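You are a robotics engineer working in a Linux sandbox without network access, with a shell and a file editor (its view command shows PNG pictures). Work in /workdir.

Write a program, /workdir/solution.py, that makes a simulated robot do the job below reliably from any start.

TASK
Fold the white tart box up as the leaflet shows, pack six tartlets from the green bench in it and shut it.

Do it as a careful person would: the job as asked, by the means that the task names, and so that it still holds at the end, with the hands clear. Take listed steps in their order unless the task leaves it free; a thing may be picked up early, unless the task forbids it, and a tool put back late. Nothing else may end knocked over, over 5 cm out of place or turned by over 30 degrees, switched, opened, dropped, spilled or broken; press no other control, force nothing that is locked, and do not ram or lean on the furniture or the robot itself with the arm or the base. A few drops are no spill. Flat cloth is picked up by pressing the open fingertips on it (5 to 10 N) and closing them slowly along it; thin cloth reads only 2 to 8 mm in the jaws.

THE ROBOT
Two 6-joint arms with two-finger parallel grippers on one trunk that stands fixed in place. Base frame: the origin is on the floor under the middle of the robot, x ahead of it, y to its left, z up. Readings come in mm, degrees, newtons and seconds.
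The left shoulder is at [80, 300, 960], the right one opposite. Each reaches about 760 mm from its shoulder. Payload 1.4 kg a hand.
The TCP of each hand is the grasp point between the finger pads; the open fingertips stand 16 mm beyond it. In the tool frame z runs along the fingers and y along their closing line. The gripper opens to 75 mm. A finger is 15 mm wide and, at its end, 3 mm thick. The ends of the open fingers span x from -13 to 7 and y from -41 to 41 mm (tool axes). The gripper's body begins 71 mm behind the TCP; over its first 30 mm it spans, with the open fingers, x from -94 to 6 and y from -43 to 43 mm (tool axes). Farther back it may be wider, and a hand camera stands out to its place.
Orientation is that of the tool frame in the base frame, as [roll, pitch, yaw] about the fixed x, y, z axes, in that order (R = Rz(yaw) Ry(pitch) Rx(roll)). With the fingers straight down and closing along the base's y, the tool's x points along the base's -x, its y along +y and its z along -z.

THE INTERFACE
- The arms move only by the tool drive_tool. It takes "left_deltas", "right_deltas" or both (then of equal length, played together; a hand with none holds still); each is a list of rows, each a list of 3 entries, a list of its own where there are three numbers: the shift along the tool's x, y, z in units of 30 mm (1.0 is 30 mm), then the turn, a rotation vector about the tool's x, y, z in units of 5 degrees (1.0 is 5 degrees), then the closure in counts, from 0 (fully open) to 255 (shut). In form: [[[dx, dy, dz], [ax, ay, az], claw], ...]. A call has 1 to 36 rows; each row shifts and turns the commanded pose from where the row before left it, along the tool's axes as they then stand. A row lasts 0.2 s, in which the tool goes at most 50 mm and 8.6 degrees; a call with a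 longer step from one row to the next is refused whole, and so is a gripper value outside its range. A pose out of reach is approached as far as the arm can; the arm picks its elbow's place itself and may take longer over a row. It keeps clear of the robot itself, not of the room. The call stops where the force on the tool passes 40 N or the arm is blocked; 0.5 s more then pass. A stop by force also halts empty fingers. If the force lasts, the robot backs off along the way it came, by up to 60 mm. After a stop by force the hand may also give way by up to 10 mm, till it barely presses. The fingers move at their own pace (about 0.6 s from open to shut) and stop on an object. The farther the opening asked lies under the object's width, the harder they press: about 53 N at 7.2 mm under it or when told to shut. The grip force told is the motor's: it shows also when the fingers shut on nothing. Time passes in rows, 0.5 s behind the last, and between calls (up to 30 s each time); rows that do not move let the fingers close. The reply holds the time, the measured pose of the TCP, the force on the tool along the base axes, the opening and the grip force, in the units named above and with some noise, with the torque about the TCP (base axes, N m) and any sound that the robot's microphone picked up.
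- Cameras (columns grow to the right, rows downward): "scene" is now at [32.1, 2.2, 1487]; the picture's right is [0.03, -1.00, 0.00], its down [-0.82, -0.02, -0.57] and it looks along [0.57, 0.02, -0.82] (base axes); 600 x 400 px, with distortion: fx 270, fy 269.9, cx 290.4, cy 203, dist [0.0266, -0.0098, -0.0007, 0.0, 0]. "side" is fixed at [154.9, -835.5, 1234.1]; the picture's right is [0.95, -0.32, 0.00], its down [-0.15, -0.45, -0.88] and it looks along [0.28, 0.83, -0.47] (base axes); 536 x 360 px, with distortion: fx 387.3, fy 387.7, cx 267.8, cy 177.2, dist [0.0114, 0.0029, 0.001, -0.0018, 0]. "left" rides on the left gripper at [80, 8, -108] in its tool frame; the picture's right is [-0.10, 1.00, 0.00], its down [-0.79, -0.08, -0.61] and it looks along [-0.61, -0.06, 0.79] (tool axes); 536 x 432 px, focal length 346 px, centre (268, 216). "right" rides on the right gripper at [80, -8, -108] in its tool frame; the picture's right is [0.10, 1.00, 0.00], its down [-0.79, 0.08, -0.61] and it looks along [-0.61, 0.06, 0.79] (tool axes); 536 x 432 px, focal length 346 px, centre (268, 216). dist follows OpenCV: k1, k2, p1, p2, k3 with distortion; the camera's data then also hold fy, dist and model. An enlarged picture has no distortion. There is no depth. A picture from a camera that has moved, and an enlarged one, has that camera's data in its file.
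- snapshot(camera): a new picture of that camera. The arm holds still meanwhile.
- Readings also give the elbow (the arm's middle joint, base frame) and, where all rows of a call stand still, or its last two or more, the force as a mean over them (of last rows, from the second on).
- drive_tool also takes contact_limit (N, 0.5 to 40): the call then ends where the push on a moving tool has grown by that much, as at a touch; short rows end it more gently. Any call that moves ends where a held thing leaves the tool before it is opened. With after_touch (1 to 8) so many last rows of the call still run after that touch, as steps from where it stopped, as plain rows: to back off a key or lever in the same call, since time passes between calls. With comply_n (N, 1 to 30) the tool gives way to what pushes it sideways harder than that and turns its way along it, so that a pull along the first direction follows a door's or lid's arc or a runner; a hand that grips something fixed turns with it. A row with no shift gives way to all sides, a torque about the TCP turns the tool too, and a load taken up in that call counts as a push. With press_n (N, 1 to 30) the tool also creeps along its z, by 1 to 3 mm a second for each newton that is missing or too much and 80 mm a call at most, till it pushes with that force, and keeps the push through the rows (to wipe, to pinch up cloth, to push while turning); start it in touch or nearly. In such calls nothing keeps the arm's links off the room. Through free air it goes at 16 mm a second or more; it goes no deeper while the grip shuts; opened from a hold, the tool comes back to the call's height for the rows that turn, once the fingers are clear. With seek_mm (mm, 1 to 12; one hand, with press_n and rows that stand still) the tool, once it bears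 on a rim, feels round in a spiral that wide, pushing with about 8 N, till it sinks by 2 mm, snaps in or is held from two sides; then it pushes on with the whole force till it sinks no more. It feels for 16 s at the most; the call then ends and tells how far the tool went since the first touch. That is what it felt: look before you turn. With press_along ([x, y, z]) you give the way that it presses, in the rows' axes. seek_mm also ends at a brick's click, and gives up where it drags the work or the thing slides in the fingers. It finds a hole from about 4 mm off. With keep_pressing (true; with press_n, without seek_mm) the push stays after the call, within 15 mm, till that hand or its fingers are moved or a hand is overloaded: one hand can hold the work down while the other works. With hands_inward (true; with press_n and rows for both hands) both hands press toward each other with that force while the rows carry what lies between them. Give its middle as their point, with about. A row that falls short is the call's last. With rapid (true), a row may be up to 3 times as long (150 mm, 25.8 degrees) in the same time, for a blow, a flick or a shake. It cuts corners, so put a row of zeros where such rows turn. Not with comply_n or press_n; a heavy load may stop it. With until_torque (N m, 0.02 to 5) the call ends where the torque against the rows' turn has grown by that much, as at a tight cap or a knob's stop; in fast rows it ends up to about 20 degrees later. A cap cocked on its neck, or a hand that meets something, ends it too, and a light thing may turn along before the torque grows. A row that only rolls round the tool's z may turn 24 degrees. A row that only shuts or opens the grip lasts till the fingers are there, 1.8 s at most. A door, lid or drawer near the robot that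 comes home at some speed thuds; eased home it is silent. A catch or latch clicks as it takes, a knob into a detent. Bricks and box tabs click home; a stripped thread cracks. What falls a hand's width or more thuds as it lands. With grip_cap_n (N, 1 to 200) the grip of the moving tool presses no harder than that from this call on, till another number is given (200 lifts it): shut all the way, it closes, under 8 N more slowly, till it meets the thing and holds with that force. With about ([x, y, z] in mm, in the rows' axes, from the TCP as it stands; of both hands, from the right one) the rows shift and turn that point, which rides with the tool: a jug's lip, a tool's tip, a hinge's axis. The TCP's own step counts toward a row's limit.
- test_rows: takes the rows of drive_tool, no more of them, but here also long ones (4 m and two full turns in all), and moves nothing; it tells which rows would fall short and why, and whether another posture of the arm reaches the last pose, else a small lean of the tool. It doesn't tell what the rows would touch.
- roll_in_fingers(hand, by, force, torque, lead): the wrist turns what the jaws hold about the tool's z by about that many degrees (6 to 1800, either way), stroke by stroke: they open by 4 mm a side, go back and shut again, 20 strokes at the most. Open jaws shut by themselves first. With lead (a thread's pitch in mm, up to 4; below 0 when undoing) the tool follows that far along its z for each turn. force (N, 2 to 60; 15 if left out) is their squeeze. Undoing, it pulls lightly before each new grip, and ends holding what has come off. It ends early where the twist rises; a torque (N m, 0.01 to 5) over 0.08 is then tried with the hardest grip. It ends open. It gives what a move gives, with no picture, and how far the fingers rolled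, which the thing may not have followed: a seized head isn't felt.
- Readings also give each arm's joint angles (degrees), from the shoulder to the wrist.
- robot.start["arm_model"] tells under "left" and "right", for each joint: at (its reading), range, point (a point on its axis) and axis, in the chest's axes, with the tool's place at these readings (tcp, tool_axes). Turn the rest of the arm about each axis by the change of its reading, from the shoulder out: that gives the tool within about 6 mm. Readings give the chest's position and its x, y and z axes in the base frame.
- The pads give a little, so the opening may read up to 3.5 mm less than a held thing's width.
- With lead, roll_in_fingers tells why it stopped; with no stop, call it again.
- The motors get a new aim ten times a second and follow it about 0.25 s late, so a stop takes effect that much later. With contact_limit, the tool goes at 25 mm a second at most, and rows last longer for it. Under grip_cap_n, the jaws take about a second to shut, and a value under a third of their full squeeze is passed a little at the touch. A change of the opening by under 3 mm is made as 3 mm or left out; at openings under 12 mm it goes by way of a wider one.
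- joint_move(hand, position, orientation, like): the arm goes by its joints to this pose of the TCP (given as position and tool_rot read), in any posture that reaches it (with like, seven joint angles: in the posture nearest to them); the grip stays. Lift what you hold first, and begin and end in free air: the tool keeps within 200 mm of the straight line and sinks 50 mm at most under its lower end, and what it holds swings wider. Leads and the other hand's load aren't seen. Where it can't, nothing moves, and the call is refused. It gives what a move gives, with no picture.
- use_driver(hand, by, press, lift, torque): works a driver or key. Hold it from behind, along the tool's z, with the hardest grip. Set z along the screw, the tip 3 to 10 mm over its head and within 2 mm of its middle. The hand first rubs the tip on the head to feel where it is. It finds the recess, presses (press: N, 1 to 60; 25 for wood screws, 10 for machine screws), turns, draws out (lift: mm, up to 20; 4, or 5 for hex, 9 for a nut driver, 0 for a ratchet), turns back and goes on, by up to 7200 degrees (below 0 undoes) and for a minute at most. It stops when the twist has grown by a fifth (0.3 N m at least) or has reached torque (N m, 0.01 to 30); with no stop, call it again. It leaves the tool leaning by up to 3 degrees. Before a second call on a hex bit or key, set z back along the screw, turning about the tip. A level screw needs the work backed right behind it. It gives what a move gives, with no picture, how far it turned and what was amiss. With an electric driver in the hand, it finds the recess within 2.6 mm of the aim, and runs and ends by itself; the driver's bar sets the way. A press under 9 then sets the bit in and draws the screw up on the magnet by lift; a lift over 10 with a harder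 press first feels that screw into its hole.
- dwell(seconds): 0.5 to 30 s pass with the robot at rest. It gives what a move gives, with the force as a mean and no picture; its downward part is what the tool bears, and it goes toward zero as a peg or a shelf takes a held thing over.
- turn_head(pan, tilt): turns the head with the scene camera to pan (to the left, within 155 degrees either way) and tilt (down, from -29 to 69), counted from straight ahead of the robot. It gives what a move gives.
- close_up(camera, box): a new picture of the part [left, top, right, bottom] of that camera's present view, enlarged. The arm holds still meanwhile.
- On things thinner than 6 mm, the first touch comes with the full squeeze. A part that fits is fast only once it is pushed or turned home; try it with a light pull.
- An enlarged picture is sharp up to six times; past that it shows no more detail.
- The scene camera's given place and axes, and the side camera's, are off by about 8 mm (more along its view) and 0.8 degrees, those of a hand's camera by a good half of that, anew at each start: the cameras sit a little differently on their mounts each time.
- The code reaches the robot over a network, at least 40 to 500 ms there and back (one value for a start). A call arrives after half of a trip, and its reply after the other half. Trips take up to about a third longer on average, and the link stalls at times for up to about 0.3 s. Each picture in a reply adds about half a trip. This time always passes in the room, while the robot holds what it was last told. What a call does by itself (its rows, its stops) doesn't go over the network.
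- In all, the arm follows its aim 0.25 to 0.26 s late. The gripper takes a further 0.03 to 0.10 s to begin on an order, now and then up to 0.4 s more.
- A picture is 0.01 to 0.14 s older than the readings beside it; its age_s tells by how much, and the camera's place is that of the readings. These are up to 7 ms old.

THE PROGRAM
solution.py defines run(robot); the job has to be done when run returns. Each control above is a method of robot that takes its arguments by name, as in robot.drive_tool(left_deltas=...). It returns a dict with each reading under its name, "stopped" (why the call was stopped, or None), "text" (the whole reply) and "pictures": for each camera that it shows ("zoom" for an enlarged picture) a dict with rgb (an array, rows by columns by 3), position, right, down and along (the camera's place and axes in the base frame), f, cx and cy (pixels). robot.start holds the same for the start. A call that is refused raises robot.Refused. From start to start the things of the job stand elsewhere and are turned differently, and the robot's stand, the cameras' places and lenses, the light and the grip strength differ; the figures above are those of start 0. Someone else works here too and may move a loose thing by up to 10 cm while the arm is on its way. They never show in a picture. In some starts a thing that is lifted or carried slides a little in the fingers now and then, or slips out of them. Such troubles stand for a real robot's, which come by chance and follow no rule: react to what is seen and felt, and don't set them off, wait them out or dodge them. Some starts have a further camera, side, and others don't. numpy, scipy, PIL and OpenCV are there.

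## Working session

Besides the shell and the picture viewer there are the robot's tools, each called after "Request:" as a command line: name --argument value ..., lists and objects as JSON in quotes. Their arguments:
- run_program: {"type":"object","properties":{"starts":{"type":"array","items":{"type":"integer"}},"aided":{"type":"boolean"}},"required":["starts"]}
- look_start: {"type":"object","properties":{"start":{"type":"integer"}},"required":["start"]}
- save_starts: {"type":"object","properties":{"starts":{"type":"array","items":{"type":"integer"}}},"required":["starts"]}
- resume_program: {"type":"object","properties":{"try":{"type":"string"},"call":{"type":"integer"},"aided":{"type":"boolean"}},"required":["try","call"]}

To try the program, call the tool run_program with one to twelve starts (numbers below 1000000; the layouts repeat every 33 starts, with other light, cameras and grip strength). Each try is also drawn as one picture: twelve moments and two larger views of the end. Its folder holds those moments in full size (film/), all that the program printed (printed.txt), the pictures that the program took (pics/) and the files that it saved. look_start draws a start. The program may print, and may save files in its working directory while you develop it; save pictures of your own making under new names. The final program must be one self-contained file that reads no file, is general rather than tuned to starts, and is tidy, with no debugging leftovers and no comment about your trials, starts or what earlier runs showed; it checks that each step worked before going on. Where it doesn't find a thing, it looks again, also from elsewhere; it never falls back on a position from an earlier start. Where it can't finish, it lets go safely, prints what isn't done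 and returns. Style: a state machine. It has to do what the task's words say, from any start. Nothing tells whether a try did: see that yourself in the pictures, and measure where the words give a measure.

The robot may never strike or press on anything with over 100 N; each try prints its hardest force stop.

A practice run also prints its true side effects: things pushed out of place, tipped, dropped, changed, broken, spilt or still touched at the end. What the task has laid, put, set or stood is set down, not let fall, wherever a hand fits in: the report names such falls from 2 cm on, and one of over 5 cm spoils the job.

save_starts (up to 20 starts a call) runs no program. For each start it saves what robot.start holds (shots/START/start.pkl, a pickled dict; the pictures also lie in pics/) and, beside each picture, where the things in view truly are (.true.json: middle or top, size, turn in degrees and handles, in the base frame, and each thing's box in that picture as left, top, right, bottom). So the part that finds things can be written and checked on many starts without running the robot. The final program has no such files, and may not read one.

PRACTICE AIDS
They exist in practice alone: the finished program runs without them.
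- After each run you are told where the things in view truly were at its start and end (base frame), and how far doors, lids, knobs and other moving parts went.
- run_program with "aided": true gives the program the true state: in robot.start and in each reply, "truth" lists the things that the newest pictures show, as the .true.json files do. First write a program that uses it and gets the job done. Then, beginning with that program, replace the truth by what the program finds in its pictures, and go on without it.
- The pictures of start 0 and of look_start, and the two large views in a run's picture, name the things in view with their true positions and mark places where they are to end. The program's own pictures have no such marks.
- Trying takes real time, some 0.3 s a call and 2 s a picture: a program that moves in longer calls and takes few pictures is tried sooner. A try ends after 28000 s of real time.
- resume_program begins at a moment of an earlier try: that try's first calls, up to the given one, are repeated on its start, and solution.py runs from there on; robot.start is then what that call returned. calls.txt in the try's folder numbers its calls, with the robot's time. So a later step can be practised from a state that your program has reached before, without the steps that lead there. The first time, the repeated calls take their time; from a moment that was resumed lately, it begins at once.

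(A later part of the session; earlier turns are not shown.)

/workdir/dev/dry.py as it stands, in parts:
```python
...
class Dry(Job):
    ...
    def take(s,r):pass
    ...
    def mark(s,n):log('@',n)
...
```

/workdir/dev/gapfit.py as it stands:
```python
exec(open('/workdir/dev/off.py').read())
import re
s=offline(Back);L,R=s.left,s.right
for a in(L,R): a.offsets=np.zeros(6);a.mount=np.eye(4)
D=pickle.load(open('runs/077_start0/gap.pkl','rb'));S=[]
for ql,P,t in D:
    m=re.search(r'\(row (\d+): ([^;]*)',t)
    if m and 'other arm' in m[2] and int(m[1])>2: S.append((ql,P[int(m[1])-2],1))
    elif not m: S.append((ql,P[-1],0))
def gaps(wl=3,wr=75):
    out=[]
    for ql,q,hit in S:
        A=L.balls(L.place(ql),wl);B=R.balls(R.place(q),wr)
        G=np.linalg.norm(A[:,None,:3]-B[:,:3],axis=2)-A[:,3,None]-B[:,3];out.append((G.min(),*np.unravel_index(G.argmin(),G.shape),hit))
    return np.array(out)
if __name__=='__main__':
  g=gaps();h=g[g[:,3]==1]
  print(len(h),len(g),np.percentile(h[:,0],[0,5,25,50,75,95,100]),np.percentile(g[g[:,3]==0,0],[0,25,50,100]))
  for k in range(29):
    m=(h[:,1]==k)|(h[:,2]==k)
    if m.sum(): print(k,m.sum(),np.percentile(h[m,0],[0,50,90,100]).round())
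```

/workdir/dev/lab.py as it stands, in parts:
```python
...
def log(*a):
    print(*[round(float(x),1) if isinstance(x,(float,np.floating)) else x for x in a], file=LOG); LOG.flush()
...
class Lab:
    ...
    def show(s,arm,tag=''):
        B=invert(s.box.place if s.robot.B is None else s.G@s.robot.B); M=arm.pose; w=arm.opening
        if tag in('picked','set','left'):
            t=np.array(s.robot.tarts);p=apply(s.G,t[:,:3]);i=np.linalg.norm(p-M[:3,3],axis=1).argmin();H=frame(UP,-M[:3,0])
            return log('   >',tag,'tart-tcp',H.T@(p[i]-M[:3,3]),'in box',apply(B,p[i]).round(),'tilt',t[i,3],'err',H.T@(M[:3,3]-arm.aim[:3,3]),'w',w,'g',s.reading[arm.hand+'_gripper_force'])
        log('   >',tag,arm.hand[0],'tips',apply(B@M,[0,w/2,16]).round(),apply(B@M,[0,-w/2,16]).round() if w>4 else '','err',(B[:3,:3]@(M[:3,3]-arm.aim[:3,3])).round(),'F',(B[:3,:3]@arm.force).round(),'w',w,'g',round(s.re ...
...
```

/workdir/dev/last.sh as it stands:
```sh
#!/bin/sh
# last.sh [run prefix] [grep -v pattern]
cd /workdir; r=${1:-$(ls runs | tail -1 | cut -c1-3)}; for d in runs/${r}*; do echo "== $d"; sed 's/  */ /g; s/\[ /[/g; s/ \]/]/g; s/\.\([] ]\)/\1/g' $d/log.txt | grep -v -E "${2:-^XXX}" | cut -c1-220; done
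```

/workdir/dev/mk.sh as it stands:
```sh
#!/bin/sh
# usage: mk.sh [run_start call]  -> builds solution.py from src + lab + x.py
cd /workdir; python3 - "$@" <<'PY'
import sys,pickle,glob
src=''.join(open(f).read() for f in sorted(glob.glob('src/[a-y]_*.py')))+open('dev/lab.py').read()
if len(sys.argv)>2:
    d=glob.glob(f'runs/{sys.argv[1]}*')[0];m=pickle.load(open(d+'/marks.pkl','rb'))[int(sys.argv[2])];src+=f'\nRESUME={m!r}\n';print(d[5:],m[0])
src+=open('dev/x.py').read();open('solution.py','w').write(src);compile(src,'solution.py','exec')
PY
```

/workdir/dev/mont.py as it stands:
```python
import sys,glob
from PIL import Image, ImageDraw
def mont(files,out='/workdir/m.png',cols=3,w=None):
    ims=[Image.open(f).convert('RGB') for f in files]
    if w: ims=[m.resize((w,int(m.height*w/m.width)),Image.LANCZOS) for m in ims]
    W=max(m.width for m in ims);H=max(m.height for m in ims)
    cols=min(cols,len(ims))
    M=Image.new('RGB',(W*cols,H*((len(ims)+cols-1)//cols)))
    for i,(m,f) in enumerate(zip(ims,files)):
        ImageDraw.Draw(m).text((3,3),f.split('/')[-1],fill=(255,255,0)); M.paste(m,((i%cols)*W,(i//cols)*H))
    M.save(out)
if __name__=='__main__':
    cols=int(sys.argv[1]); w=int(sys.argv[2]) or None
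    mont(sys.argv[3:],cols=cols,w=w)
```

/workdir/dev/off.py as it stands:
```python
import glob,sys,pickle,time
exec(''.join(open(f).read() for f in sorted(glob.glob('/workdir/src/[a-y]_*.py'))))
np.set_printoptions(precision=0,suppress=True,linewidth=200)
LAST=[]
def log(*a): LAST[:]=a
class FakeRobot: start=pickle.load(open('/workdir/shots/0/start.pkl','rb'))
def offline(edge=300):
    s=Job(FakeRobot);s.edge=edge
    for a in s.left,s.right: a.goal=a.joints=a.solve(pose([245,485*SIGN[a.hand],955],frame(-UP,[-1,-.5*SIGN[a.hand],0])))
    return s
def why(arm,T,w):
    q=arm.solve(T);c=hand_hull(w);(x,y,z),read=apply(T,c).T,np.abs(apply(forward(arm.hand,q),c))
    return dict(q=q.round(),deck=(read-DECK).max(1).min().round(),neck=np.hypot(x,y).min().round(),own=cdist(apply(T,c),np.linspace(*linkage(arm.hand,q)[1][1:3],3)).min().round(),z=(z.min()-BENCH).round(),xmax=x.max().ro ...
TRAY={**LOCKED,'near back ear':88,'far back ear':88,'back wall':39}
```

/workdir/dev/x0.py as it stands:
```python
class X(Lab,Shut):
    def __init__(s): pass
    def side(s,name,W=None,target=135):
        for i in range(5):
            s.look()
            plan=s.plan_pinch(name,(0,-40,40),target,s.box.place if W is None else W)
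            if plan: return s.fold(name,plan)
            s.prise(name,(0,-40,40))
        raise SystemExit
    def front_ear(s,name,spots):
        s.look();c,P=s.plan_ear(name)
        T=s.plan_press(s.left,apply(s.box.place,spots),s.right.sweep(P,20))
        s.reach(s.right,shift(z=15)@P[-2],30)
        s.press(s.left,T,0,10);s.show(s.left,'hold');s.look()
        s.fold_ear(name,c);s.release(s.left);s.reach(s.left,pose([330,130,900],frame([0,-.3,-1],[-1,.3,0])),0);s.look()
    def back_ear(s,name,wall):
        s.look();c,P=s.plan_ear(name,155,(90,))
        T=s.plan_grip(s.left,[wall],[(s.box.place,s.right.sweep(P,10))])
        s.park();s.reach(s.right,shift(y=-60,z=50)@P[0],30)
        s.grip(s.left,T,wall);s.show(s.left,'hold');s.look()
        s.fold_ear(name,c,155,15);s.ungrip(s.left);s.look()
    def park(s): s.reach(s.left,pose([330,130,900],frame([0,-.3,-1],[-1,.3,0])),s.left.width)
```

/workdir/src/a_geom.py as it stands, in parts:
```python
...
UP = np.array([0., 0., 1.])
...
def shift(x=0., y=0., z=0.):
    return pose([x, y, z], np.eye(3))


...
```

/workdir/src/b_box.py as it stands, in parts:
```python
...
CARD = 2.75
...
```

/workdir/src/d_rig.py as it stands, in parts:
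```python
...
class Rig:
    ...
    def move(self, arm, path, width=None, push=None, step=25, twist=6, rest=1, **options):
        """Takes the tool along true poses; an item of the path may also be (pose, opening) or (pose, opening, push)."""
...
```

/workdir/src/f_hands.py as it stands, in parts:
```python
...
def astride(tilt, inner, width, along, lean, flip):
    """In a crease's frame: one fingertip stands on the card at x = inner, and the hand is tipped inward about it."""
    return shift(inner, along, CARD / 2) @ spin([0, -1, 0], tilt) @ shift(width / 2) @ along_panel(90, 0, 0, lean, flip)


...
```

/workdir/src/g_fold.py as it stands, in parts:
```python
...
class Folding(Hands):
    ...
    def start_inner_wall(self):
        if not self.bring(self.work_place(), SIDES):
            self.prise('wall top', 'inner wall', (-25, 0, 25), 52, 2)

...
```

```bash
cd /workdir; grep -h -A2 "^prise wall top" runs/090*/log.txt runs/084*/log.txt | grep held | sed 's/  */ /g'| cut -c1-110; grep -h -A3 "^prise wall top" runs/090*/log.txt | grep tilted | sed 's/  */ /g'| cut -c1-130; for n in 2 8 9; do dev/last.sh 090_start$n "conf|!! stopped in row . .left hand.: the held" | awk '/@.*inner wall/{f=1} f{print} /@.*locking|FAILED/{if(f)exit}' | cut -c1-170 | head -34; done
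```

```text
 > held r tips [ 1. -185. -2.] [ 1. -134. -0.] err [ 2. -5. 2.] F [ 4. 3. 26.] w 52.0 g 12 box[ 375. -208.] y1
 > held r tips [ 6. -184. -3.] [ 5. -130. -0.] err [ 5. -2. 2.] F [ 2. 2. 27.] w 53.8 g 9 box[ 365. -217.] y17
 > held r tips [ 6. -181. -5.] [ 6. -136. -3.] err [ 6. -5. -0.] F [ 3. 0. 26.] w 45.5 g 14 box[ 416. -204.] y
 > held r tips [ 3. -184. -2.] [ 3. -132. -0.] err [ 4. -4. 3.] F [ 3. 2. 28.] w 52.6 g 10 box[ 373. -209.] y1
 > held r tips [ 5. -178. -4.] [ 5. -130. -2.] err [ 5. -2. 1.] F [ 2. 1. 26.] w 48.1 g 9 box[ 375. -207.] y18
 > held r tips [ 1. -179. -3.] [ 1. -133. -1.] err [-1. -5. 1.] F [ 2. 1. 22.] w 45.6 g 9 box[ 370. -207.] y17
 > held r tips [ 1. -180. -4.] [ 1. -138. -1.] err [ 1. -5. 1.] F [ 2. 0. 25.] w 42.2 g 10 box[ 387. -209.] y1
 > held r tips [ 7. -180. -5.] [ 7. -134. -2.] err [ 6. -2. 1.] F [ 3. 0. 26.] w 45.7 g 9 box[ 387. -207.] y18
 > held r tips [ 7. -179. -1.] [ 6. -133. 1.] err [ 6. -4. 3.] F [ 4. 4. 27.] w 46.4 g 11 box[ 373. -207.] y18
 > held r tips [ 3. -179. -4.] [ 3. -131. -1.] err [ 3. -3. 1.] F [ 2. 1. 28.] w 48.5 g 10 box[ 372. -202.] y1
 > held r tips [ 5. -179. -5.] [ 4. -134. -3.] err [ 3. -3. -1.] F [ 4. 0. 25.] w 45.4 g 15 box[ 387. -211.] y
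 > tilted r tips [ 5. -159. 36.] [ 6. -134. 1.] err [ 7. -2. -2.] F [-2. -3. 16.] w 42.8 g 6 box[ 364. -219.] y179 t0 iw=49
 > tilted r tips [ 6. -158. 36.] [ 6. -134. 1.] err [ 6. -2. 1.] F [-1. -0. 19.] w 42.3 g 10 box[ 416. -204.] y180 t0 iw=51
 > tilted r tips [ 3. -158. 41.] [ 3. -131. 3.] err [ 5. -2. 2.] F [-1. -0. 19.] w 46.5 g 9 box[ 373. -209.] y181 t0 iw=49
 > tilted r tips [ 4. -155. 36.] [ 5. -130. 2.] err [ 4. -1. 1.] F [-1. -1. 18.] w 42.2 g 11 box[ 375. -207.] y180 t0 iw=51
 > tilted r tips [ 4. -157. 36.] [ 4. -132. 2.] err [ 2. -2. 1.] F [-1. -2. 19.] w 42.8 g 10 box[ 370. -208.] y179 t0 iw=51
 > tilted r tips [ 1. -180. -4.] [ 1. -138. -1.] err [ 1. -5. 1.] F [ 2. 0. 25.] w 42.2 g 10 box[ 387. -209.] y185 t0 iw=0
 > tilted r tips [ 7. -159. 36.] [ 7. -134. 1.] err [6. 0. 2.] F [-0. 2. 22.] w 43.0 g 10 box[ 387. -208.] y185 t0 iw=53
 > tilted r tips [ 7. -156. 39.] [ 7. -132. 3.] err [ 6. -1. 3.] F [ 1. 3. 21.] w 42.8 g 12 box[ 373. -207.] y181 t0 iw=54
@237 folding the inner wall t=503/466
roll 21 9.8
hold (-20, -40, -1) 8.0
 > hold r tips [-52 24 0] [-126 26 9] err [2 5 -1] F [-4 2 17] w 74.5 g 0 box[416 -205] y180 t0 
 look244 0.38 [406 -210] 179 e [0 1 -0] 
 > up l tips [43 -104 48] [43 -86 75] err [-4 0 6] F [5 -8 3] w 32.2 g 0 box[416 -205] y180 t0 fw=75 wt=6 iw=32
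 > roll l tips [41 -86 38] [42 -54 71] err [-5 2 7] F [6 -10 4] w 45.5 g 0 box[416 -205] y180 t0 fw=91 wt=12 iw=44
 > roll l tips [38 -79 40] [39 -40 63] err [-8 8 10] F [6 -11 6] w 45.5 g 0 box[416 -205] y180 t0 fw=91 wt=22 iw=57
 > roll l tips [37 -80 37] [37 -36 49] err [-9 8 6] F [6 -8 4] w 45.8 g 0 box[416 -205] y180 t0 fw=91 wt=24 iw=77
 > roll l tips [38 -87 35] [38 -44 36] err [-8 3 4] F [4 -7 5] w 42.9 g 2 box[416 -205] y180 t0 fw=89 wt=22 iw=99
 > pinch l tips [38 -78 36] [38 -68 37] err [-8 1 5] F [-8 12 1] w 9.3 g 50 box[416 -205] y180 t0 fw=91 wt=46 iw=126
@268 squeezed t=557/521
SETBACK no pose of the hand will do for the wall top ['roll_front:1461', 'lock_front:1477', 'best:522'] box[415 -205] y180 t1 fw=91 wt=53 iw=124
 ~moved [-16 7] drive_tool ['recover:1901', 'let_go:1141']
 ~moved [86 167] drive_tool ['park:903', 'reach:894', 'travel:784']
SETBACK stopped in row 9 (left hand): the held thing left the tool; the commanded pose is now the measured one ['park:903', 'reach:894', 'travel:784'] box[484 -27] y172 t
 look279 -0.05 [430 -182] 183 e [-47 -148 12] fw=22(52) wt=-9(28) iw=11(73)
 look280 0.08 [471 -80] 170 e [-6 -46 -0] fw=23(52) wt=29(28) iw=4(73)
SETBACK the box cannot be made out ['observe:1886', 'look:1079'] box[484 -27] y172 t0 fw=52 wt=28 iw=73
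 look281 -0.07 [413 -228] 179 e [-64 -194 8] fw=57(52) wt=26(28) iw=59(73)
 look282 0.08 [469 -93] 171 e [-8 -59 -0] fw=-3(52) wt=2(28) iw=29(73)
SETBACK the box cannot be made out ['observe:1886', 'look:1079'] box[484 -27] y172 t0 fw=52 wt=28 iw=73
 look283 -0.08 [417 -188] 172 e [-60 -154 1] fw=-3(52) wt=-7(28) iw=7(73)
 look284 0.08 [470 -92] 171 e [-8 -58 -0] fw=-3(52) wt=1(28) iw=32(73)
SETBACK the box cannot be made out ['observe:1886', 'look:1079'] box[484 -27] y172 t0 fw=52 wt=28 iw=73
FAILED SystemExit('patience') ['trouble:1982']
@247 folding the inner wall t=630/561
roll 21 9.5
hold (0, -15, 1) 10.3
 > hold r tips [-125 2 9] [-51 1 0] err [3 2 -1] F [-2 2 19] w 74.3 g 0 box[387 -209] y185 t0 
 look254 0.39 [382 -213] 185 e [1 1 0] 
 > up l tips [42 -102 48] [43 -84 76] err [-4 2 7] F [3 -9 5] w 33.7 g 0 box[387 -209] y185 t0 fw=76 wt=6 iw=32
 > roll l tips [43 -85 35] [43 -54 68] err [-4 2 4] F [3 -9 5] w 45.6 g 1 box[387 -209] y185 t0 fw=90 wt=14 iw=51
 > roll l tips [40 -81 38] [40 -42 61] err [-6 5 9] F [4 -7 5] w 45.6 g 0 box[387 -209] y185 t0 fw=90 wt=21 iw=62
 > roll l tips [39 -81 35] [39 -37 47] err [-7 7 4] F [4 -10 3] w 45.7 g 1 box[387 -209] y185 t0 fw=90 wt=23 iw=83
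 > roll l tips [40 -84 36] [39 -41 38] err [-7 6 5] F [4 -9 6] w 42.8 g 1 box[387 -209] y185 t0 fw=90 wt=21 iw=97
 > pinch l tips [38 -79 34] [38 -70 34] err [-8 -0 2] F [-4 9 -2] w 8.3 g 51 box[386 -209] y185 t0 fw=91 wt=53 iw=124
@276 squeezed t=693/624
 > press r tips [-66 -75 49] err [5 3 -5] F [-3 -3 22] w 0.0 g 37 box[386 -209] y185 t1 fw=91 wt=56 iw=122
 !! right hand out of reach, approached as far as the arm can: row 4 (row 4: the arm would meet the other arm; short by 6.0 mm and 1.0 degrees)
SETBACK a row fell short ['roll_front:1461', 'lock_front:1490'] box[385 -209] y185 t0 fw=90 wt=64 iw=115
 !! heard: click, click
 !! left hand out of reach, approached as far as the arm can: row 2 (row 2: the arm would meet the other arm; short by 19.0 mm and 1.0 degrees)
 look294 0.42 [380 -219] 184 e [0 0 -0] fw=90(90) wt=66(79) iw=100(100)
@295 locking the front wall t=732/671
@303 folding the inner wall t=613/557
roll 27 8.5
hold (0, 0, 1) 12.0
 > hold r tips [-124 3 9] [-51 2 -0] err [3 2 -1] F [-2 -0 20] w 74.0 g 0 box[373 -208] y181 t0 
 look310 0.38 [379 -207] 181 e [0 -1 -0] 
 > up l tips [44 -100 48] [44 -82 76] err [-2 3 6] F [3 -8 4] w 33.6 g 0 box[373 -208] y181 t0 fw=74 wt=7 iw=36
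 > roll l tips [45 -84 39] [45 -51 72] err [-2 3 7] F [0 -5 -2] w 46.4 g 1 box[374 -208] y181 t0 fw=90 wt=11 iw=46
 > roll l tips [45 -78 35] [45 -38 58] err [-3 8 6] F [3 -10 5] w 46.4 g 0 box[374 -208] y181 t0 fw=90 wt=27 iw=58
 !! left hand out of reach, approached as far as the arm can: row 1 (row 1: the arm would meet the robot's body; short by 4.0 mm and 1.0 degrees)
SETBACK a row fell short ['roll_front:1449', 'track:722'] box[374 -208] y181 t0 fw=90 wt=27 iw=72
 !! left hand out of reach, approached as far as the arm can: row 1 (row 1: the arm would meet the robot's body; short by 7.0 mm and 2.0 degrees)
 ~moved [15 3] drive_tool ['park:903', 'reach:894', 'travel:784']
 look330 0.37 [380 -209] 174 e [0 -2 0] fw=52(90) wt=10(24) iw=48(83) nfe=87(92) ffe=81(90)
roll 27 2.2
hold (0, -15, 1) 11.2
 > hold r tips [-127 6 10] [-53 6 1] err [1 4 -0] F [0 2 17] w 74.8 g 0 box[374 -209] y174 t0 
 look338 0.36 [380 -208] 174 e [0 -2 0] ffe=81(86)
 > up l tips [44 -100 50] [44 -81 78] err [-3 2 8] F [5 -6 5] w 34.0 g 0 box[374 -209] y174 t0 fw=65 wt=12 iw=47
 > roll l tips [43 -85 37] [43 -53 69] err [-5 1 5] F [0 -2 -3] w 45.8 g 1 box[375 -210] y174 t0 fw=81 wt=16 iw=61
 > roll l tips [43 -80 34] [43 -40 56] err [-5 5 4] F [6 -8 4] w 45.8 g 1 box[375 -210] y174 t0 fw=90 wt=19 iw=71
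 > roll l tips [43 -84 37] [43 -39 48] err [-5 4 6] F [1 -4 6] w 45.8 g 1 box[375 -210] y174 t0 fw=90 wt=21 iw=82
 > roll l tips [42 -87 37] [41 -44 38] err [-6 2 6] F [3 -3 7] w 43.0 g 1 box[375 -210] y174 t0 fw=90 wt=22 iw=97
 > pinch l tips [41 -76 37] [41 -66 37] err [-6 1 6] F [-5 7 -1] w 9.6 g 52 box[375 -209] y174 t0 fw=91 wt=44 iw=126
@364 squeezed t=719/661
 > press r tips [-70 -76 52] err [0 0 -3] F [2 1 21] w 0.0 g 39 box[374 -209] y174 t1 fw=91 wt=53 iw=124
 > pressed r tips [-67 -74 46] err [3 2 -9] F [2 1 28] w 0.0 g 38 box[374 -209] y174 t0 fw=90 wt=56 iw=120
 > eased l tips [41 -77 37] [41 -65 37] err [-5 1 6] F [-3 3 -2] w 12.4 g 1 box[374 -209] y174 t0 fw=90 wt=76 iw=93
 > pressed r tips [-67 -72 45] err [3 4 -9] F [1 1 28] w 0.0 g 39 box[374 -209] y174 t0 fw=90 wt=73 iw=97
 > eased l tips [43 -77 10] [43 -63 10] err [-5 1 2] F [1 -2 6] w 13.6 g 13 box[374 -209] y173 t0 fw=89 wt=72 iw=101
 > pressed r tips [-66 -75 47] err [3 2 -8] F [-1 0 28] w 0.0 g 39 box[374 -209] y173 t0 fw=89 wt=72 iw=102
 > eased l tips [43 -77 10] [43 -64 10] err [-5 1 2] F [-0 1 6] w 13.6 g 9 box[374 -209] y173 t0 fw=89 wt=72 iw=102
 > pressed r tips [-67 -75 47] err [3 2 -8] F [-0 -0 28] w 0.0 g 39 box[374 -210] y174 t1 fw=90 wt=71 iw=109
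 !! heard: click, click
 > eased l tips [42 -80 9] [42 -67 9] err [-5 -0 2] F [-1 0 3] w 12.4 g 0 box[374 -210] y174 t0 fw=90 wt=82 iw=97
```

```bash
cd /workdir; for n in 5 7 9; do dev/last.sh 090_start$n "conf| load| left tart| sight" | awk '/@.*the flap/{f=1} f{print}' | sed 's/tart-tcp//; s/drive_tool//' | cut -c1-130 | head -37; done
```

```text
@505 folding the flap t=1088/1180
transfer right 0 [317 110.4] 107.9 [456.6 -186.9] 125.9
 > picked  [3.6 -1.1 -15.2] in box [144 -228 10] tilt 0.0 err [-1.3 0.6 -1.2] w 42.5 g 2.8
 > set  [4.6 -0.6 -12.6] in box [-58 31 13] tilt 0.0 err [-0.5 0.1 2] w 42.5 g 2.7
 look528 0.36 [406 -143] 167 e [-1 -1 0] 
transfer left 31 [369.7 217.1] -15.0 [399 -173.1] -24.4
 > picked  [7.7 2.4 -13.8] in box [118 -345 10] tilt 0.0 err [0.4 -0.1 0.3] w 43.3 g 1.2
 > set  [5.4 4.8 -12.9] in box [-0 29 14] tilt 0.0 err [0.6 -1 0.5] w 43.3 g 1.6
 look553 0.36 [406 -143] 167 e [-1 -1 0] 
transfer left 8 [405.7 147.5] -3.8 [355.3 -102] -63.7
 > picked  [6.4 2.1 -11.7] in box [67 -289 10] tilt 0.0 err [-2.1 2.1 -1.8] w 43.7 g 1.6
 > set  [1.8 3.5 -11.2] in box [58 -30 13] tilt 1.0 err [0.6 -0.4 0.5] w 43.7 g 2.0
 look577 0.37 [406 -143] 167 e [-1 -1 0] 
transfer left 24 [449.3 216.9] -2.0 [412.7 -115.8] -69.7
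 > picked  [5.3 1 -14.7] in box [40 -364 10] tilt 0.0 err [1 -0.5 0.6] w 41.1 g 4.2
 > set  [0.4 3.5 -14.3] in box [-3 -30 14] tilt 1.0 err [2.2 0.6 1.5] w 41.1 g 3.3
 look601 0.36 [406 -143] 167 e [-1 -1 0] 
transfer left 16 [471.7 296.8] -0.4 [341.5 -159.5] -58.5
 > picked  [5.3 0.3 -14.2] in box [37 -449 10] tilt 0.0 err [0.3 -0.3 -0.8] w 43.7 g 2.1
 > set  [-0.2 2.6 -12.5] in box [58 31 13] tilt 1.0 err [3 0 0.2] w 43.7 g 1.7
 look624 0.36 [406 -143] 167 e [-1 -1 0] 
transfer right 38 [484.9 138.3] 45.9 [473.1 -129.4] 42.4
 > picked  [4 1.6 -20.1] in box [-13 -294 10] tilt 0.0 err [1.4 -1.7 2] w 41.4 g 4.0
 ~moved [-12 -47]  ['pack:1768', 'transfer:1730']
 ~moved [-17 -15]  ['pack:1768', 'transfer:1737', 'lower:1710']
 > set  [2.2 1.5 -10.9] in box [-47 -107 24] tilt 68.0 err [9.6 -2.4 7.1] w 41.1 g 2.1
 look647 -0.10 [410 -146] 168 e [37 64 20] 
 look648 0.27 [374 -210] 148 e [0 -0 0] 
SETBACK no hand can bring another tartlet to the box ['pack:1769'] box[376 -211] y148 t0 
 look650 0.32 [374 -210] 148 e [0 -0 0] 
SETBACK no hand can bring another tartlet to the box ['pack:1769'] box[376 -211] y148 t0 
 look652 0.32 [374 -210] 148 e [0 -0 0] 
SETBACK no hand can bring another tartlet to the box ['pack:1769'] box[376 -211] y148 t0 
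 look654 0.32 [373 -210] 148 e [0 -0 0] 
SETBACK no hand can bring another tartlet to the box ['pack:1769'] box[376 -211] y148 t0 
 look656 0.32 [374 -210] 148 e [1 -0 0] 
SETBACK no hand can bring another tartlet to the box ['pack:1769'] box[376 -211] y148 t0 
@407 folding the flap t=970/1060
transfer right 24 [394 174.1] 54.8 [455.2 -198.5] -45.6
 > picked  [3.6 1.3 -14.1] in box [70 -326 10] tilt 0.0 err [1.5 -0.1 -0.2] w 42.7 g 2.2
 > set  [4.3 -0.1 -12.4] in box [-59 32 15] tilt 0.0 err [0.2 -0.8 1.4] w 42.6 g 2.7
 look431 0.37 [403 -156] 169 e [0 -1 -0] 
transfer right 0 [394.5 77.8] 128.5 [397.3 -186.9] 18.5
 > picked  [2.8 1.2 -12.6] in box [53 -228 10] tilt 0.0 err [-0.5 0.8 -1.6] w 41.2 g 2.9
 > set  [1.6 -0.7 -11.1] in box [-1 31 13] tilt 0.0 err [-0.2 0.1 1] w 41.0 g 2.9
 look456 0.37 [403 -156] 169 e [0 -1 -0] 
transfer left 24 [482.9 141.4] -20.6 [408.9 -129] -90.9
 > picked  [3.8 -1.3 -14.1] in box [-23 -309 10] tilt 0.0 err [2.5 -0 0.6] w 41.9 g 2.9
 > set  [0.7 -0.3 -15.8] in box [-3 -28 13] tilt 1.0 err [1.3 1.3 2] w 41.9 g 3.1
 look479 0.37 [403 -156] 169 e [-0 -1 -0] 
transfer right 24 [480.3 56.8] 40.3 [339.4 -175.3] 24.0
 > picked  [6.1 -0.7 -9.2] in box [-39 -225 10] tilt 0.0 err [-2 0.1 -6.5] w 41.9 g 3.0
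 > set  [8.5 0.7 -7.9] in box [55 30 13] tilt 1.0 err [1.4 -1.2 1.2] w 41.9 g 3.3
 look503 0.37 [403 -156] 169 e [0 -1 -0] 
transfer left 24 [586.7 160.4] -14.8 [351.1 -117.4] 24.9
 > picked  [4.8 -2.4 -16.9] in box [-123 -349 10] tilt 0.0 err [0.3 1 1.7] w 38.4 g 5.3
 > set  [5.9 1.4 -15.2] in box [62 -35 13] tilt 1.0 err [-1.1 5.1 0.2] w 38.4 g 4.9
 look526 0.36 [403 -155] 169 e [1 -0 -0] 
transfer left 38 [636.1 65.6] -22.1 [469.5 -139] -77.0
 > picked  [2.3 -1.4 -21.7] in box [-190 -264 10] tilt 0.0 err [3.2 0.4 6] w 42.8 g 2.3
 ~moved [-8 -21]  ['pack:1768', 'transfer:1730']
 !! stopped in row 9 (left hand): the held thing left the tool; the commanded pose is now the measured one
SETBACK stopped in row 9 (left hand): the held thing left the tool; the commanded pose is now the measured one ['pack:1768', 'tran
 look548 0.32 [394 -175] 159 e [1 -0 1] 
transfer right 38 [477.8 -159.6] 28.6 [462.2 -169.2] 38.0
 ~moved [17 11]  ['pack:1768', 'transfer:1723', 'lower:1710']
 ~moved [14 -1]  ['pack:1768', 'transfer:1724']
 > picked  [35.7 -15 -4.8] in box [-78 -49 25] tilt 75.0 err [1.6 -1.1 3.5] w 0.0 g 35.1
SETBACK the jaws did not close on the tartlet ['pack:1768', 'transfer:1727'] box[421 -166] y158 t0 
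 look562 0.31 [424 -165] 158 e [-0 -1 0] 
transfer right 0 [522.6 -156.4] -92.7 [489.5 -161.7] -42.2
SETBACK the tartlet is not where it was ['pack:1768', 'transfer:1720', 'sight_tartlet:1697'] box[421 -166] y158 t0 
 look571 0.31 [424 -165] 158 e [-0 -1 0] 
transfer right 0 [522.5 -156.4] -92.8 [489.5 -161.6] -42.1
@541 folding the flap t=1187/1242
transfer left 31 [442.5 218.9] -2.0 [402.3 -181.3] -24.6
 > picked  [6.8 0.8 -15.5] in box [40 -372 10] tilt 0.0 err [2.8 -0.5 1.9] w 43.2 g 2.0
 > set  [4.1 3.2 -15.1] in box [-0 30 13] tilt 0.0 err [-0.2 -0.2 0] w 43.2 g 2.3
 look565 0.38 [409 -151] 168 e [-0 -1 0] 
transfer right 24 [423.9 138.4] 50.3 [460 -193.3] -45.1
 > picked  [3.8 0.8 -13.6] in box [41 -288 10] tilt 0.0 err [-0.9 -0.3 -4.3] w 42.8 g 2.8
 > set  [4.2 1.4 -9.8] in box [-59 30 14] tilt 1.0 err [0.4 0.7 2] w 42.6 g 2.1
 look588 0.38 [409 -151] 168 e [-0 -1 0] 
transfer right 0 [384.5 61.3] 108.1 [344.6 -169] 24.7
 > picked  [2.5 -1.3 -13.9] in box [65 -205 10] tilt 0.0 err [-1.8 3.1 -2.8] w 43.2 g 2.5
 ~moved [-3 -16]  ['pack:1768', 'transfer:1730']
 > set  [4.9 1.2 -10.2] in box [60 10 13] tilt 2.0 err [-0.6 -0.5 1.2] w 43.2 g 2.4
 look612 0.37 [406 -167] 173 e [0 -1 -0] 
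transfer right 0 [345.4 -169.8] 4.5 [343.7 -190.4] 31.1
 > picked  [-2.4 2.1 -13] in box [60 9 13] tilt 0.0 err [2.5 0.8 1.8] w 42.0 g 2.9
 > set  [-2.4 -0.4 -12.8] in box [59 31 16] tilt 1.0 err [0.5 0.5 2.3] w 42.0 g 2.1
 look635 0.37 [406 -167] 173 e [0 -1 -0] 
transfer left 24 [505.3 159.9] -17.5 [409.5 -139.1] -81.5
 > picked  [6.4 1.3 -17.3] in box [-64 -341 10] tilt 0.0 err [1.3 0.8 3.2] w 43.6 g 1.9
 > set  [-0.3 2.8 -16.4] in box [-3 -28 13] tilt 0.0 err [-1.2 -1.2 0] w 43.6 g 1.1
 look659 0.37 [406 -167] 173 e [-0 -1 -0] 
transfer right 31 [487.6 54.4] 39.7 [468 -146.3] 40.6
 > picked  [1.3 -0.4 -18.6] in box [-59 -230 10] tilt 0.0 err [2.7 0.2 1] w 43.6 g 1.9
 > set  [1.9 1 -15.8] in box [-59 -37 14] tilt 1.0 err [2.1 -1.4 2.8] w 43.6 g 1.6
 look683 0.38 [405 -172] 171 e [0 -1 0] 
transfer right 31 [600.6 -56.1] 4.3 [351.1 -135.3] 129.5
 > picked  [1.7 -0.7 -17] in box [-179 -143 10] tilt 0.0 err [-0.5 -0.7 -0.6] w 43.8 g 2.0
 > set  [10.5 -4.6 -4] in box [57 -23 27] tilt 84.0 err [0.9 -1.1 5.6] w 39.2 g 3.9
 look708 0.36 [405 -172] 171 e [0 -2 0] 
transfer right 43 [335.6 -115.1] 123.9 [351.1 -135.5] 109.5
 !! stopped in row 6 (right hand): the held thing left the tool; the commanded pose is now the measured one
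 ~moved [-9 9]  ['pack:1768', 'transfer:1724']
SETBACK stopped in row 6 (right hand): the held thing left the tool; the commanded pose is now the measured one ['pack:1768', 'tra
 look724 0.38 [394 -156] 169 e [-0 -1 1] 
transfer right 47 [326.1 -95.2] 127.6 [341.4 -116.4] 3.1
 ~moved [-11 13]  ['pack:1768', 'transfer:1724']
```

```bash
cd /workdir; dev/last.sh 090_start8 "conf| load| left tart| sight|picked" | awk '/@.*packing/{f=1} f{print}' | sed 's/tart-tcp//; s/drive_tool//' | cut -c1-170 | head -40;  dev/last.sh 090_start8 | awk '/@.*locking/{f=1} f{print}' | grep -E " look" | cut -c1-100 | awk 'NR%3==1' | head -9; for n in 1 3; do dev/last.sh 090_start$n "conf" | awk '/@.*packing/{f=1} f{print}' | cut -c1-150; done
```

```text
@584 packing the six tartlets t=1542/1539
pushing the lid over (0, -12, -1) 8.8
backing the front wall (0, 0, 1) 10.0
 > over r tips [-2 42 70] [-2 81 30] err [-2 0 -1] F [-2 2 6] w 55.8 g 0 box[416 -133] y168 t0 bw=90 l=60
 look603 0.32 [411 -136] 168 e [1 1 -0] wt=83(74) bw=90(90) l=63(61)
@603 lid t=1579/1583
flap at -7.8 107.7
tucking the flap in (0, 0, 1) 10.0
 > tucked l tips [-6 -63 78] err [-7 2 9] F [-0 -6 6] w 0.0 g 42 box[415 -138] y167 t0 bw=86 l=78
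 > down r tips [-2 39 62] [-2 79 23] err [-1 2 7] F [3 9 15] w 56.3 g 4 box[415 -138] y167 t0 bw=86 l=78
 > pressed l tips [-10 -41 59] err [-5 4 24] F [0 -2 8] w 0.0 g 42 box[412 -127] y167 t0 bw=90 l=85
 look636 0.26 [407 -130] 167 e [1 1 0] wt=84(74) bw=50(49) l=47(49) f=59(50)
grip left ('front wall', -35, 20, 1) 6.4
 > pinch l tips [-34 -82 30] [-33 -74 30] err [2 -2 -2] F [-1 2 5] w 8.5 g 54 box[413 -126] y168 t0 
 ~moved [1 -12]  ['shut:1811', 'bring:1215', 'carry:1205']
 look649 0.26 [409 -143] 168 e [0 1 -0] wt=83(72) iw=97(106) f=59(50)
pushing the lid over (0, -12, -1) 8.8
backing the front wall (0, 0, 1) 10.0
 > over r tips [9 43 64] [11 82 25] err [2 -2 -6] F [-2 1 3] w 55.8 g 1 box[422 -133] y170 t0 bw=86 l=76
 look669 0.33 [418 -138] 170 e [1 -0 -0] wt=83(72) iw=97(106) bw=90(86) l=72(76) f=58(50)
@669 lid t=1706/1734
flap at 0.4 81.5
tucking the flap in (0, 0, 1) 10.0
 > tucked l tips [-2 -53 74] err [-1 6 4] F [-2 0 3] w 0.0 g 41 box[422 -134] y170 t0 bw=87 l=84
 > down r tips [13 43 56] [15 82 17] err [6 -1 1] F [4 -1 5] w 55.8 g 0 box[422 -134] y170 t0 bw=89 l=84
 > pressed l tips [-7 -46 58] err [-6 4 22] F [5 -4 9] w 0.0 g 42 box[422 -134] y170 t0 bw=88 l=89
 look702 0.26 [416 -138] 170 e [-0 0 -0] wt=82(72) iw=96(106) bw=52(49) l=48(52) f=58(48)
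grip right ('front wall', -35, 20, 1) 5.8
 > pinch r tips [-33 -83 33] [-33 -75 33] err [1 -1 2] F [-2 -2 6] w 8.5 g 54 box[422 -136] y170 t0 
 ~moved [-13 -7]  ['shut:1811', 'bring:1215', 'carry:1205']
 look715 0.13 [403 -159] 167 e [-1 -7 -0] fw=90(53) wt=83(44) iw=97(72) bw=51(47) f=55(48)
 look716 0.13 [403 -161] 167 e [-1 -8 -0] fw=91(53) wt=83(44) iw=97(72) bw=51(47) f=55(48)
SETBACK the box cannot be made out ['observe:1886', 'look:1079'] box[410 -148] y168 t0 
 look717 0.10 [412 -123] 167 e [7 29 -1] fw=90(53) wt=83(44) iw=97(72) bw=53(47) f=58(48)
 look718 0.13 [403 -161] 167 e [-1 -8 -0] fw=91(53) wt=83(44) iw=97(72) bw=51(47) f=55(48)
SETBACK the box cannot be made out ['observe:1886', 'look:1079'] box[410 -148] y168 t0 
 look719 0.14 [403 -160] 167 e [-1 -7 -0] fw=91(53) wt=82(44) iw=96(72) bw=51(47) f=55(48)
 look720 0.13 [403 -161] 167 e [-1 -8 -0] fw=91(53) wt=83(44) iw=97(72) bw=51(47) f=55(48)
SETBACK the box cannot be made out ['observe:1886', 'look:1079'] box[410 -148] y168 t0 
 look303 0.41 [378 -219] 185 e [-0 1 -0] 
 look345 0.41 [382 -223] 185 e [1 1 -0] ns=89(89) nbe=91(89)
 look383 0.30 [437 -164] 126 e [1 0 0] 
 look416 0.33 [403 -144] 167 e [0 0 -0] 
 look464 0.35 [405 -146] 167 e [1 1 0] iw=96(105)
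 look534 0.34 [406 -144] 167 e [0 0 -0] wt=83(74) iw=97(105)
 look603 0.32 [411 -136] 168 e [1 1 -0] wt=83(74) bw=90(90) l=63(61)
 look669 0.33 [418 -138] 170 e [1 -0 -0] wt=83(72) iw=97(106) bw=90(86) l=72(76) f=58(50)
 look716 0.13 [403 -161] 167 e [-1 -8 -0] fw=91(53) wt=83(44) iw=97(72) bw=51(47) f=55(48)
@638 packing the six tartlets t=1348/1443
pushing the lid over (0, -24, -1) 7.0
backing the front wall (0, 0, 1) 10.0
 > over r tips [1 40 70] [2 78 29] err [4 -3 -1] F [-1 3 5] w 55.6 g 0 box[396 -157] y171 t0 bw=91 l=62
 look657 0.36 [394 -157] 170 e [1 -1 -1] bw=91(91) l=63(62)
@657 lid t=1376/1480
flap at -5.5 103.6
tucking the flap in (0, 0, 1) 10.0
 > tucked l tips [-1 -52 71] err [1 4 2] F [-0 -2 3] w 0.0 g 37 box[396 -156] y171 t0 bw=89 l=66
 > down r tips [1 42 62] [2 80 20] err [4 -3 5] F [2 5 12] w 56.4 g 5 box[396 -156] y171 t0 bw=88 l=72
 > pressed l tips [-2 -48 53] err [-0 -0 5] F [-0 -1 4] w 0.0 g 37 box[396 -156] y171 t0 bw=87 l=92
 look684 0.40 [394 -157] 170 e [1 -1 -1] bw=87(87) l=94(93)
@685 shutting the box t=1415/1536
@626 packing the six tartlets t=1366/1420
pushing the lid over (0, 0, -1) 10.0
backing the front wall (0, 0, 1) 10.0
 > over r tips [-3 42 70] [-2 82 30] err [-1 -0 -1] F [-1 2 5] w 56.5 g 1 box[408 -138] y164 t0 bw=90 l=59
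 look645 0.33 [407 -138] 164 e [3 -1 -0] wt=84(75) bw=89(90) l=62(59)
@645 lid t=1396/1459
flap at -9.2 110.5
tucking the flap in (0, 0, 1) 10.0
 > tucked l tips [-2 -62 66] err [1 1 -3] F [7 -3 3] w 0.0 g 42 box[407 -143] y164 t0 bw=85 l=74
 > down r tips [-2 37 61] [-2 77 21] err [-1 -0 6] F [1 5 10] w 57.0 g 3 box[407 -143] y164 t0 bw=86 l=79
 > pressed l tips [-6 -51 53] err [-2 0 4] F [-1 -1 4] w 0.0 g 42 box[407 -140] y164 t0 bw=87 l=92
 look671 0.38 [407 -139] 163 e [3 0 -1] wt=84(75) bw=85(87) l=96(92)
@672 shutting the box t=1435/1521
```

```bash
cd /workdir; sed -n 236,249p runs/090_start1/calls.txt | tr '\n' ';'; grep -n "test_rows" -A6 dev/gapfit.py dev/e*.py dev/x0.py | head -20; cat > dev/x.py <<'E'
class X(Lab,Job):
    def show(s,arm,tag=''):
        super().show(arm,tag)
        if tag=='held': s.mark('held')
    def main(s):
        s.watch=('inner wall','wall top','front wall')
        try: s.start_inner_wall()
        except Setback: log(s.reading['text'][:900])
        s.robot.snapshot(camera='right'); s.robot.close_up(camera='scene',box=[230,130,470,290])
        s.take(s.robot.dwell(seconds=.5))
        r=s.robot.test_rows(right_deltas=[[[0,0,-.3],[0,0,0],0],[[0,0,-.3],[0,0,0],0]]); log({k:v for k,v in r.items() if k!='truth'})
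        r=s.robot.test_rows(left_deltas=[[[-1.5,0,0],[0,0,0],0]]*12); log({k:v for k,v in r.items() if k!='truth'})
E
dev/mk.sh 090_start1 235
```

```text
236 483.1 s drive_tool;237 483.2 s close_up;238 484.6 s drive_tool;239 485.9 s drive_tool;240 487.1 s drive_tool;241 487.9 s drive_tool;242 490.5 s drive_tool;243 497.1 s drive_tool;244 498.3 s drive_tool;245 499.9 s drive_tool;246 500.9 s drive_tool;247 504.6 s drive_tool;248 505.4 s joint_move;249 505.6 s close_up;090_start1 235
```

Request:
resume_program --try "090_start1" --call 235 --aided true

```text
start 1: the program ran to its end; ended at 508 s after 16 calls; force stops 0; side effects: none; picture: runs/091_start1/film.png
truly, at the start (base frame, mm): white tart box middle [448.0, -202.0, 751.0], turned 150.0 degrees; tartlet middle [623.0, 151.0, 760.0], turned 139.0 degrees; white tart box inside top [447.0, -204.0, 753.0], turned 150.0 degrees; tartlet middle [371.0, 73.0, 760.0], turned -89.0 degrees; tartlet middle [561.0, 40.0, 760.0], turned 91.0 degrees; tartlet middle [385.0, 154.0, 760.0], turned -71.0 degrees; tartlet middle [484.0, 44.0, 760.0], turned -24.0 degrees; tartlet middle [474.0, 154.0, 760.0], turned 26.0 degrees; white tart box right side middle [336.0, -138.0, 751.0], turned to 0.0 degrees (shut 90.0, open 0.0); white tart box right back ear middle [285.0, -228.0, 751.0], turned to 0.0 degrees (shut 90.0, open 0.0); white tart box right front ear middle [388.0, -47.0, 751.0], turned to -0.0 degrees (shut 90.0, open 0.0); white tart box back wall middle [396.0, -292.0, 751.0], turned to -0.0 degrees (shut 90.0, open 0.0); white tart box right lid wing middle [243.0, -322.0, 751.0], turned to 0.0 degrees (shut 90.0, open 0.0); white tart box front wall middle [499.0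, -112.0, 751.0], turned to -0.0 degrees (shut 90.0, open 0.0); white tart box wall top middle [513.0, -88.0, 751.0], turned to -0.0 degrees (shut 90.0, open 0.0); white tart box inner wall middle [526.0, -64.0, 751.0], turned to -0.0 degrees (shut 90.0, open 0.0)
truly, at the end (base frame, mm): white tart box middle [375.0, -210.0, 752.0], turned 179.0 degrees; tartlet middle [454.0, 238.0, 760.0], turned 90.0 degrees; white tart box inside top [375.0, -212.0, 753.0], turned 179.0 degrees; tartlet middle [451.0, 317.0, 760.0], turned 123.0 degrees; tartlet middle [371.0, 73.0, 760.0], turned -89.0 degrees; tartlet middle [385.0, 154.0, 760.0], turned -71.0 degrees; tartlet middle [474.0, 154.0, 760.0], turned 26.0 degrees; tartlet middle [623.0, 151.0, 760.0], turned 139.0 degrees; white tart box inner wall middle [377.0, -53.0, 760.0], turned to 21.0 degrees (shut 90.0, open 0.0); white tart box wall top middle [377.0, -79.0, 752.0], turned to -0.1 degrees (shut 90.0, open 0.0); white tart box front wall middle [376.0, -107.0, 752.0], turned to -0.0 degrees (shut 90.0, open 0.0); white tart box right front ear middle [296.0, -131.0, 781.0], turned to 84.3 degrees (shut 90.0, open 0.0); white tart box left front ear middle [452.0, -132.0, 778.0], turned to 83.2 degrees (shut 90.0, open 0.0); white tart box right side middle [267.0, -209.0, 776.0], turned to 79.8 degrees (shut 90.0, open 0.0); white tart box left side middle [481.0, -212.0, 776.0], turned to 86.7 degrees (shut 90.0, open 0.0); white tart box back wall middle [374.0, -314.0, 752.0], turned to 0.0 degrees (shut 90.0, open 0.0)
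truly, parts that move: white tart box right side turns from 90 (shut) to 0 (open) degrees: 0 at the start, 0 to 134.1 on the way, 79.8 at the end; white tart box right back ear turns from 90 (shut) to 0 (open) degrees: 0 at the start, -0.1 to 0 on the way, -0.1 at the end; white tart box right front ear turns from 90 (shut) to 0 (open) degrees: -0 at the start, -0.2 to 150 on the way, 84.3 at the end; white tart box back wall turns from 90 (shut) to 0 (open) degrees: -0 at the start, -0.6 to 0.3 on the way, 0 at the end; white tart box right lid wing turns from 90 (shut) to 0 (open) degrees: 0 at the start, 0 to 0 on the way, -0 at the end; white tart box front wall turns from 90 (shut) to 0 (open) degrees: -0 at the start, -1.3 to 0.7 on the way, -0 at the end; white tart box wall top turns from 90 (shut) to 0 (open) degrees: -0 at the start, -0.2 to 7.4 on the way, -0.1 at the end; white tart box inner wall turns from 90 (shut) to 0 (open) degrees: -0 at the start, -0 to 49.7 on the way, 21 at the end
```

```bash
cd /workdir; cat runs/091*/log.txt | cut -c1-700
```

```text
prise wall top 0.3 (0, 15, 1) 55
 conf237 0.29 [ 373. -212.] 179 e [1. 0. 0.] 
   > held r tips [   4. -184.   -3.] [   4. -132.   -0.] err [ 4. -3.  2.] F [ 1.  1. 26.] w 52.4 g 14 box[ 375. -208.] y179 t0 fw=-0 wt=0 iw=0
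@243 held t=498/17
   > tilted r tips [   5. -160.   36.] [   6. -135.    2.] err [ 6. -2. -1.] F [-1. -3. 15.] w 42.0 g 12 box[ 375. -210.] y179 t0 fw=-0 wt=7 iw=50
{'stopped': None, 'text': 'every row is in reach', 'every row is in reach': '', 'pictures': {}}
  !! left hand would fall short: row 4, 5, 6, 7, 8, 9, 10, 11, 12 (row 4: joint 4 at its end (1 is at the shoulder); short by 29.0 mm and 0.0 degrees; no clear postu
{'stopped': None, 'text': 'left hand would fall short: row 4, 5, 6, 7, 8, 9, 10, 11, 12 (row 4: joint 4 at its end (1 is at the shoulder); short by 29.0 mm and 0.0 degrees; no clear posture reaches the last pose from here)', 'left hand would fall short': 'row 4, 5, 6, 7, 8, 9, 10, 11, 12 (row 4: joint 4 at its end (1 is at the shoulder); short by 29.0 mm and 0.0 degrees; no clear posture reaches the last pose from here)', 'pictures': {}}
```

```bash
cd /workdir; cat > dev/x.py <<'E'
class X(Lab,Job):
    def main(s):
        s.watch=('inner wall','wall top','front wall');arm=s.right;s.take(s.robot.start);s.show(arm,'start')
        crease=s.before.crease('wall top');held=arm.opening;width=64;inner=-2+(width-held)/2;level=-np.degrees(CARD/width)-.9
        path=[(shift(z=-3) @ crease @ astride(k, inner, held, 0,15,1), 0, -np.interp(k, [20, 45], (21,14)) * UP) for k in np.r_[np.arange(level + 4, 55, 4), 55]]
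        s.robot.snapshot(camera='right')
        try:
            for part in path[:2],path[2:3],path[3:4],path[4:6],path[6:]:
                s.move(arm,part,rest=0,twist=9,grip_cap_n=15,yielding=True);s.show(arm,'t');s.robot.snapshot(camera='right')
        except Setback: log(s.reading['text'][:300]);s.robot.snapshot(camera='right')
E
dev/mk.sh 091_start1 243
```

```text
091_start1 243
```

Request:
resume_program --try "090_start1" --call 242 --aided true

```text
start 1: the program ran to its end; ended at 498 s after 11 calls; force stops 0; side effects: tart box front is still touched; picture: runs/092_start1/film.png
truly, at the start (base frame, mm): white tart box middle [448.0, -202.0, 751.0], turned 150.0 degrees; tartlet middle [623.0, 151.0, 760.0], turned 139.0 degrees; white tart box inside top [447.0, -204.0, 753.0], turned 150.0 degrees; tartlet middle [371.0, 73.0, 760.0], turned -89.0 degrees; tartlet middle [561.0, 40.0, 760.0], turned 91.0 degrees; tartlet middle [385.0, 154.0, 760.0], turned -71.0 degrees; tartlet middle [484.0, 44.0, 760.0], turned -24.0 degrees; tartlet middle [474.0, 154.0, 760.0], turned 26.0 degrees; white tart box right side middle [336.0, -138.0, 751.0], turned to 0.0 degrees (shut 90.0, open 0.0); white tart box right back ear middle [285.0, -228.0, 751.0], turned to 0.0 degrees (shut 90.0, open 0.0); white tart box right front ear middle [388.0, -47.0, 751.0], turned to -0.0 degrees (shut 90.0, open 0.0); white tart box back wall middle [396.0, -292.0, 751.0], turned to -0.0 degrees (shut 90.0, open 0.0); white tart box right lid wing middle [243.0, -322.0, 751.0], turned to 0.0 degrees (shut 90.0, open 0.0); white tart box front wall middle [499.0, -112.0, 751.0], turned to -0.0 degrees (shut 90.0, open 0.0); white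 tart box wall top middle [513.0, -88.0, 751.0], turned to -0.0 degrees (shut 90.0, open 0.0); white tart box inner wall middle [526.0, -64.0, 751.0], turned to -0.0 degrees (shut 90.0, open 0.0)
truly, at the end (base frame, mm): white tart box middle [375.0, -209.0, 752.0], turned 179.0 degrees; tartlet middle [454.0, 238.0, 760.0], turned 90.0 degrees; white tart box inside top [375.0, -211.0, 753.0], turned 179.0 degrees; tartlet middle [451.0, 317.0, 760.0], turned 123.0 degrees; tartlet middle [371.0, 73.0, 760.0], turned -89.0 degrees; tartlet middle [385.0, 154.0, 760.0], turned -71.0 degrees; tartlet middle [474.0, 154.0, 760.0], turned 26.0 degrees; tartlet middle [623.0, 151.0, 760.0], turned 139.0 degrees; white tart box front wall middle [376.0, -106.0, 751.0], turned to -0.0 degrees (shut 90.0, open 0.0); white tart box wall top middle [376.0, -78.0, 751.0], turned to 0.3 degrees (shut 90.0, open 0.0); white tart box inner wall middle [377.0, -50.0, 752.0], turned to 0.1 degrees (shut 90.0, open 0.0); white tart box right front ear middle [296.0, -130.0, 781.0], turned to 84.3 degrees (shut 90.0, open 0.0); white tart box left front ear middle [452.0, -131.0, 778.0], turned to 83.2 degrees (shut 90.0, open 0.0); white tart box right side middle [267.0, -208.0, 776.0], turned to 79.8 degrees (shut 90.0, open 0.0); white tart box left side middle [481.0, -210.0, 776.0], turned to 86.7 degrees (shut 90.0, open 0.0); white tart box back wall middle [374.0, -313.0, 752.0], turned to -0.0 degrees (shut 90.0, open 0.0)
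truly, parts that move: white tart box right side turns from 90 (shut) to 0 (open) degrees: 0 at the start, 0 to 79.8 on the way, 79.8 at the end; white tart box right back ear turns from 90 (shut) to 0 (open) degrees: 0 at the start, -0.1 to 0 on the way, -0.1 at the end; white tart box right front ear turns from 90 (shut) to 0 (open) degrees: -0 at the start, -0 to 84.3 on the way, 84.3 at the end; white tart box back wall turns from 90 (shut) to 0 (open) degrees: -0 at the start, -0.1 to -0 on the way, -0 at the end; white tart box right lid wing turns from 90 (shut) to 0 (open) degrees: 0 at the start, 0 to 0 on the way, -0 at the end; white tart box front wall turns from 90 (shut) to 0 (open) degrees: -0 at the start, -0 to -0 on the way, -0 at the end; white tart box wall top turns from 90 (shut) to 0 (open) degrees: -0 at the start, -0.2 to 0.3 on the way, 0.3 at the end; white tart box inner wall turns from 90 (shut) to 0 (open) degrees: -0 at the start, -0 to 0.1 on the way, 0.1 at the end
```

```bash
cd /workdir; dev/last.sh; python3 dev/mont.py 3 430 runs/092*/pics/*right.png
```

```text
== runs/092_start1
 > start r tips [2 -191 -2] [2 -127 0] err [2 -4 2] F [1 3 25] w 63.6 g 0 box[375 -208] y179 t0 fw=-0 wt=0 iw=0
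 > t r tips [2 -179 3] [2 -131 0] err [3 2 0] F [-3 -4 18] w 48.6 g 0 box[375 -211] y179 t0 fw=-0 wt=0 iw=0
 > t r tips [3 -163 3] [3 -130 -0] err [3 10 -2] F [-3 -3 18] w 33.0 g 0 box[375 -211] y179 t0 fw=-0 wt=0 iw=0
 > t r tips [4 -149 2] [4 -132 -0] err [5 15 -4] F [-3 -2 18] w 17.6 g 0 box[375 -211] y179 t0 fw=-0 wt=0 iw=0
 > t r tips [5 -131 -0] err [6 21 -9] F [-4 -0 19] w 0.0 g 3 box[375 -209] y179 t0 fw=-0 wt=0 iw=0
 > t r tips [3 -130 1] err [4 12 -22] F [-2 2 12] w 0.0 g 3 box[375 -209] y179 t0 fw=-0 wt=0 iw=0
```

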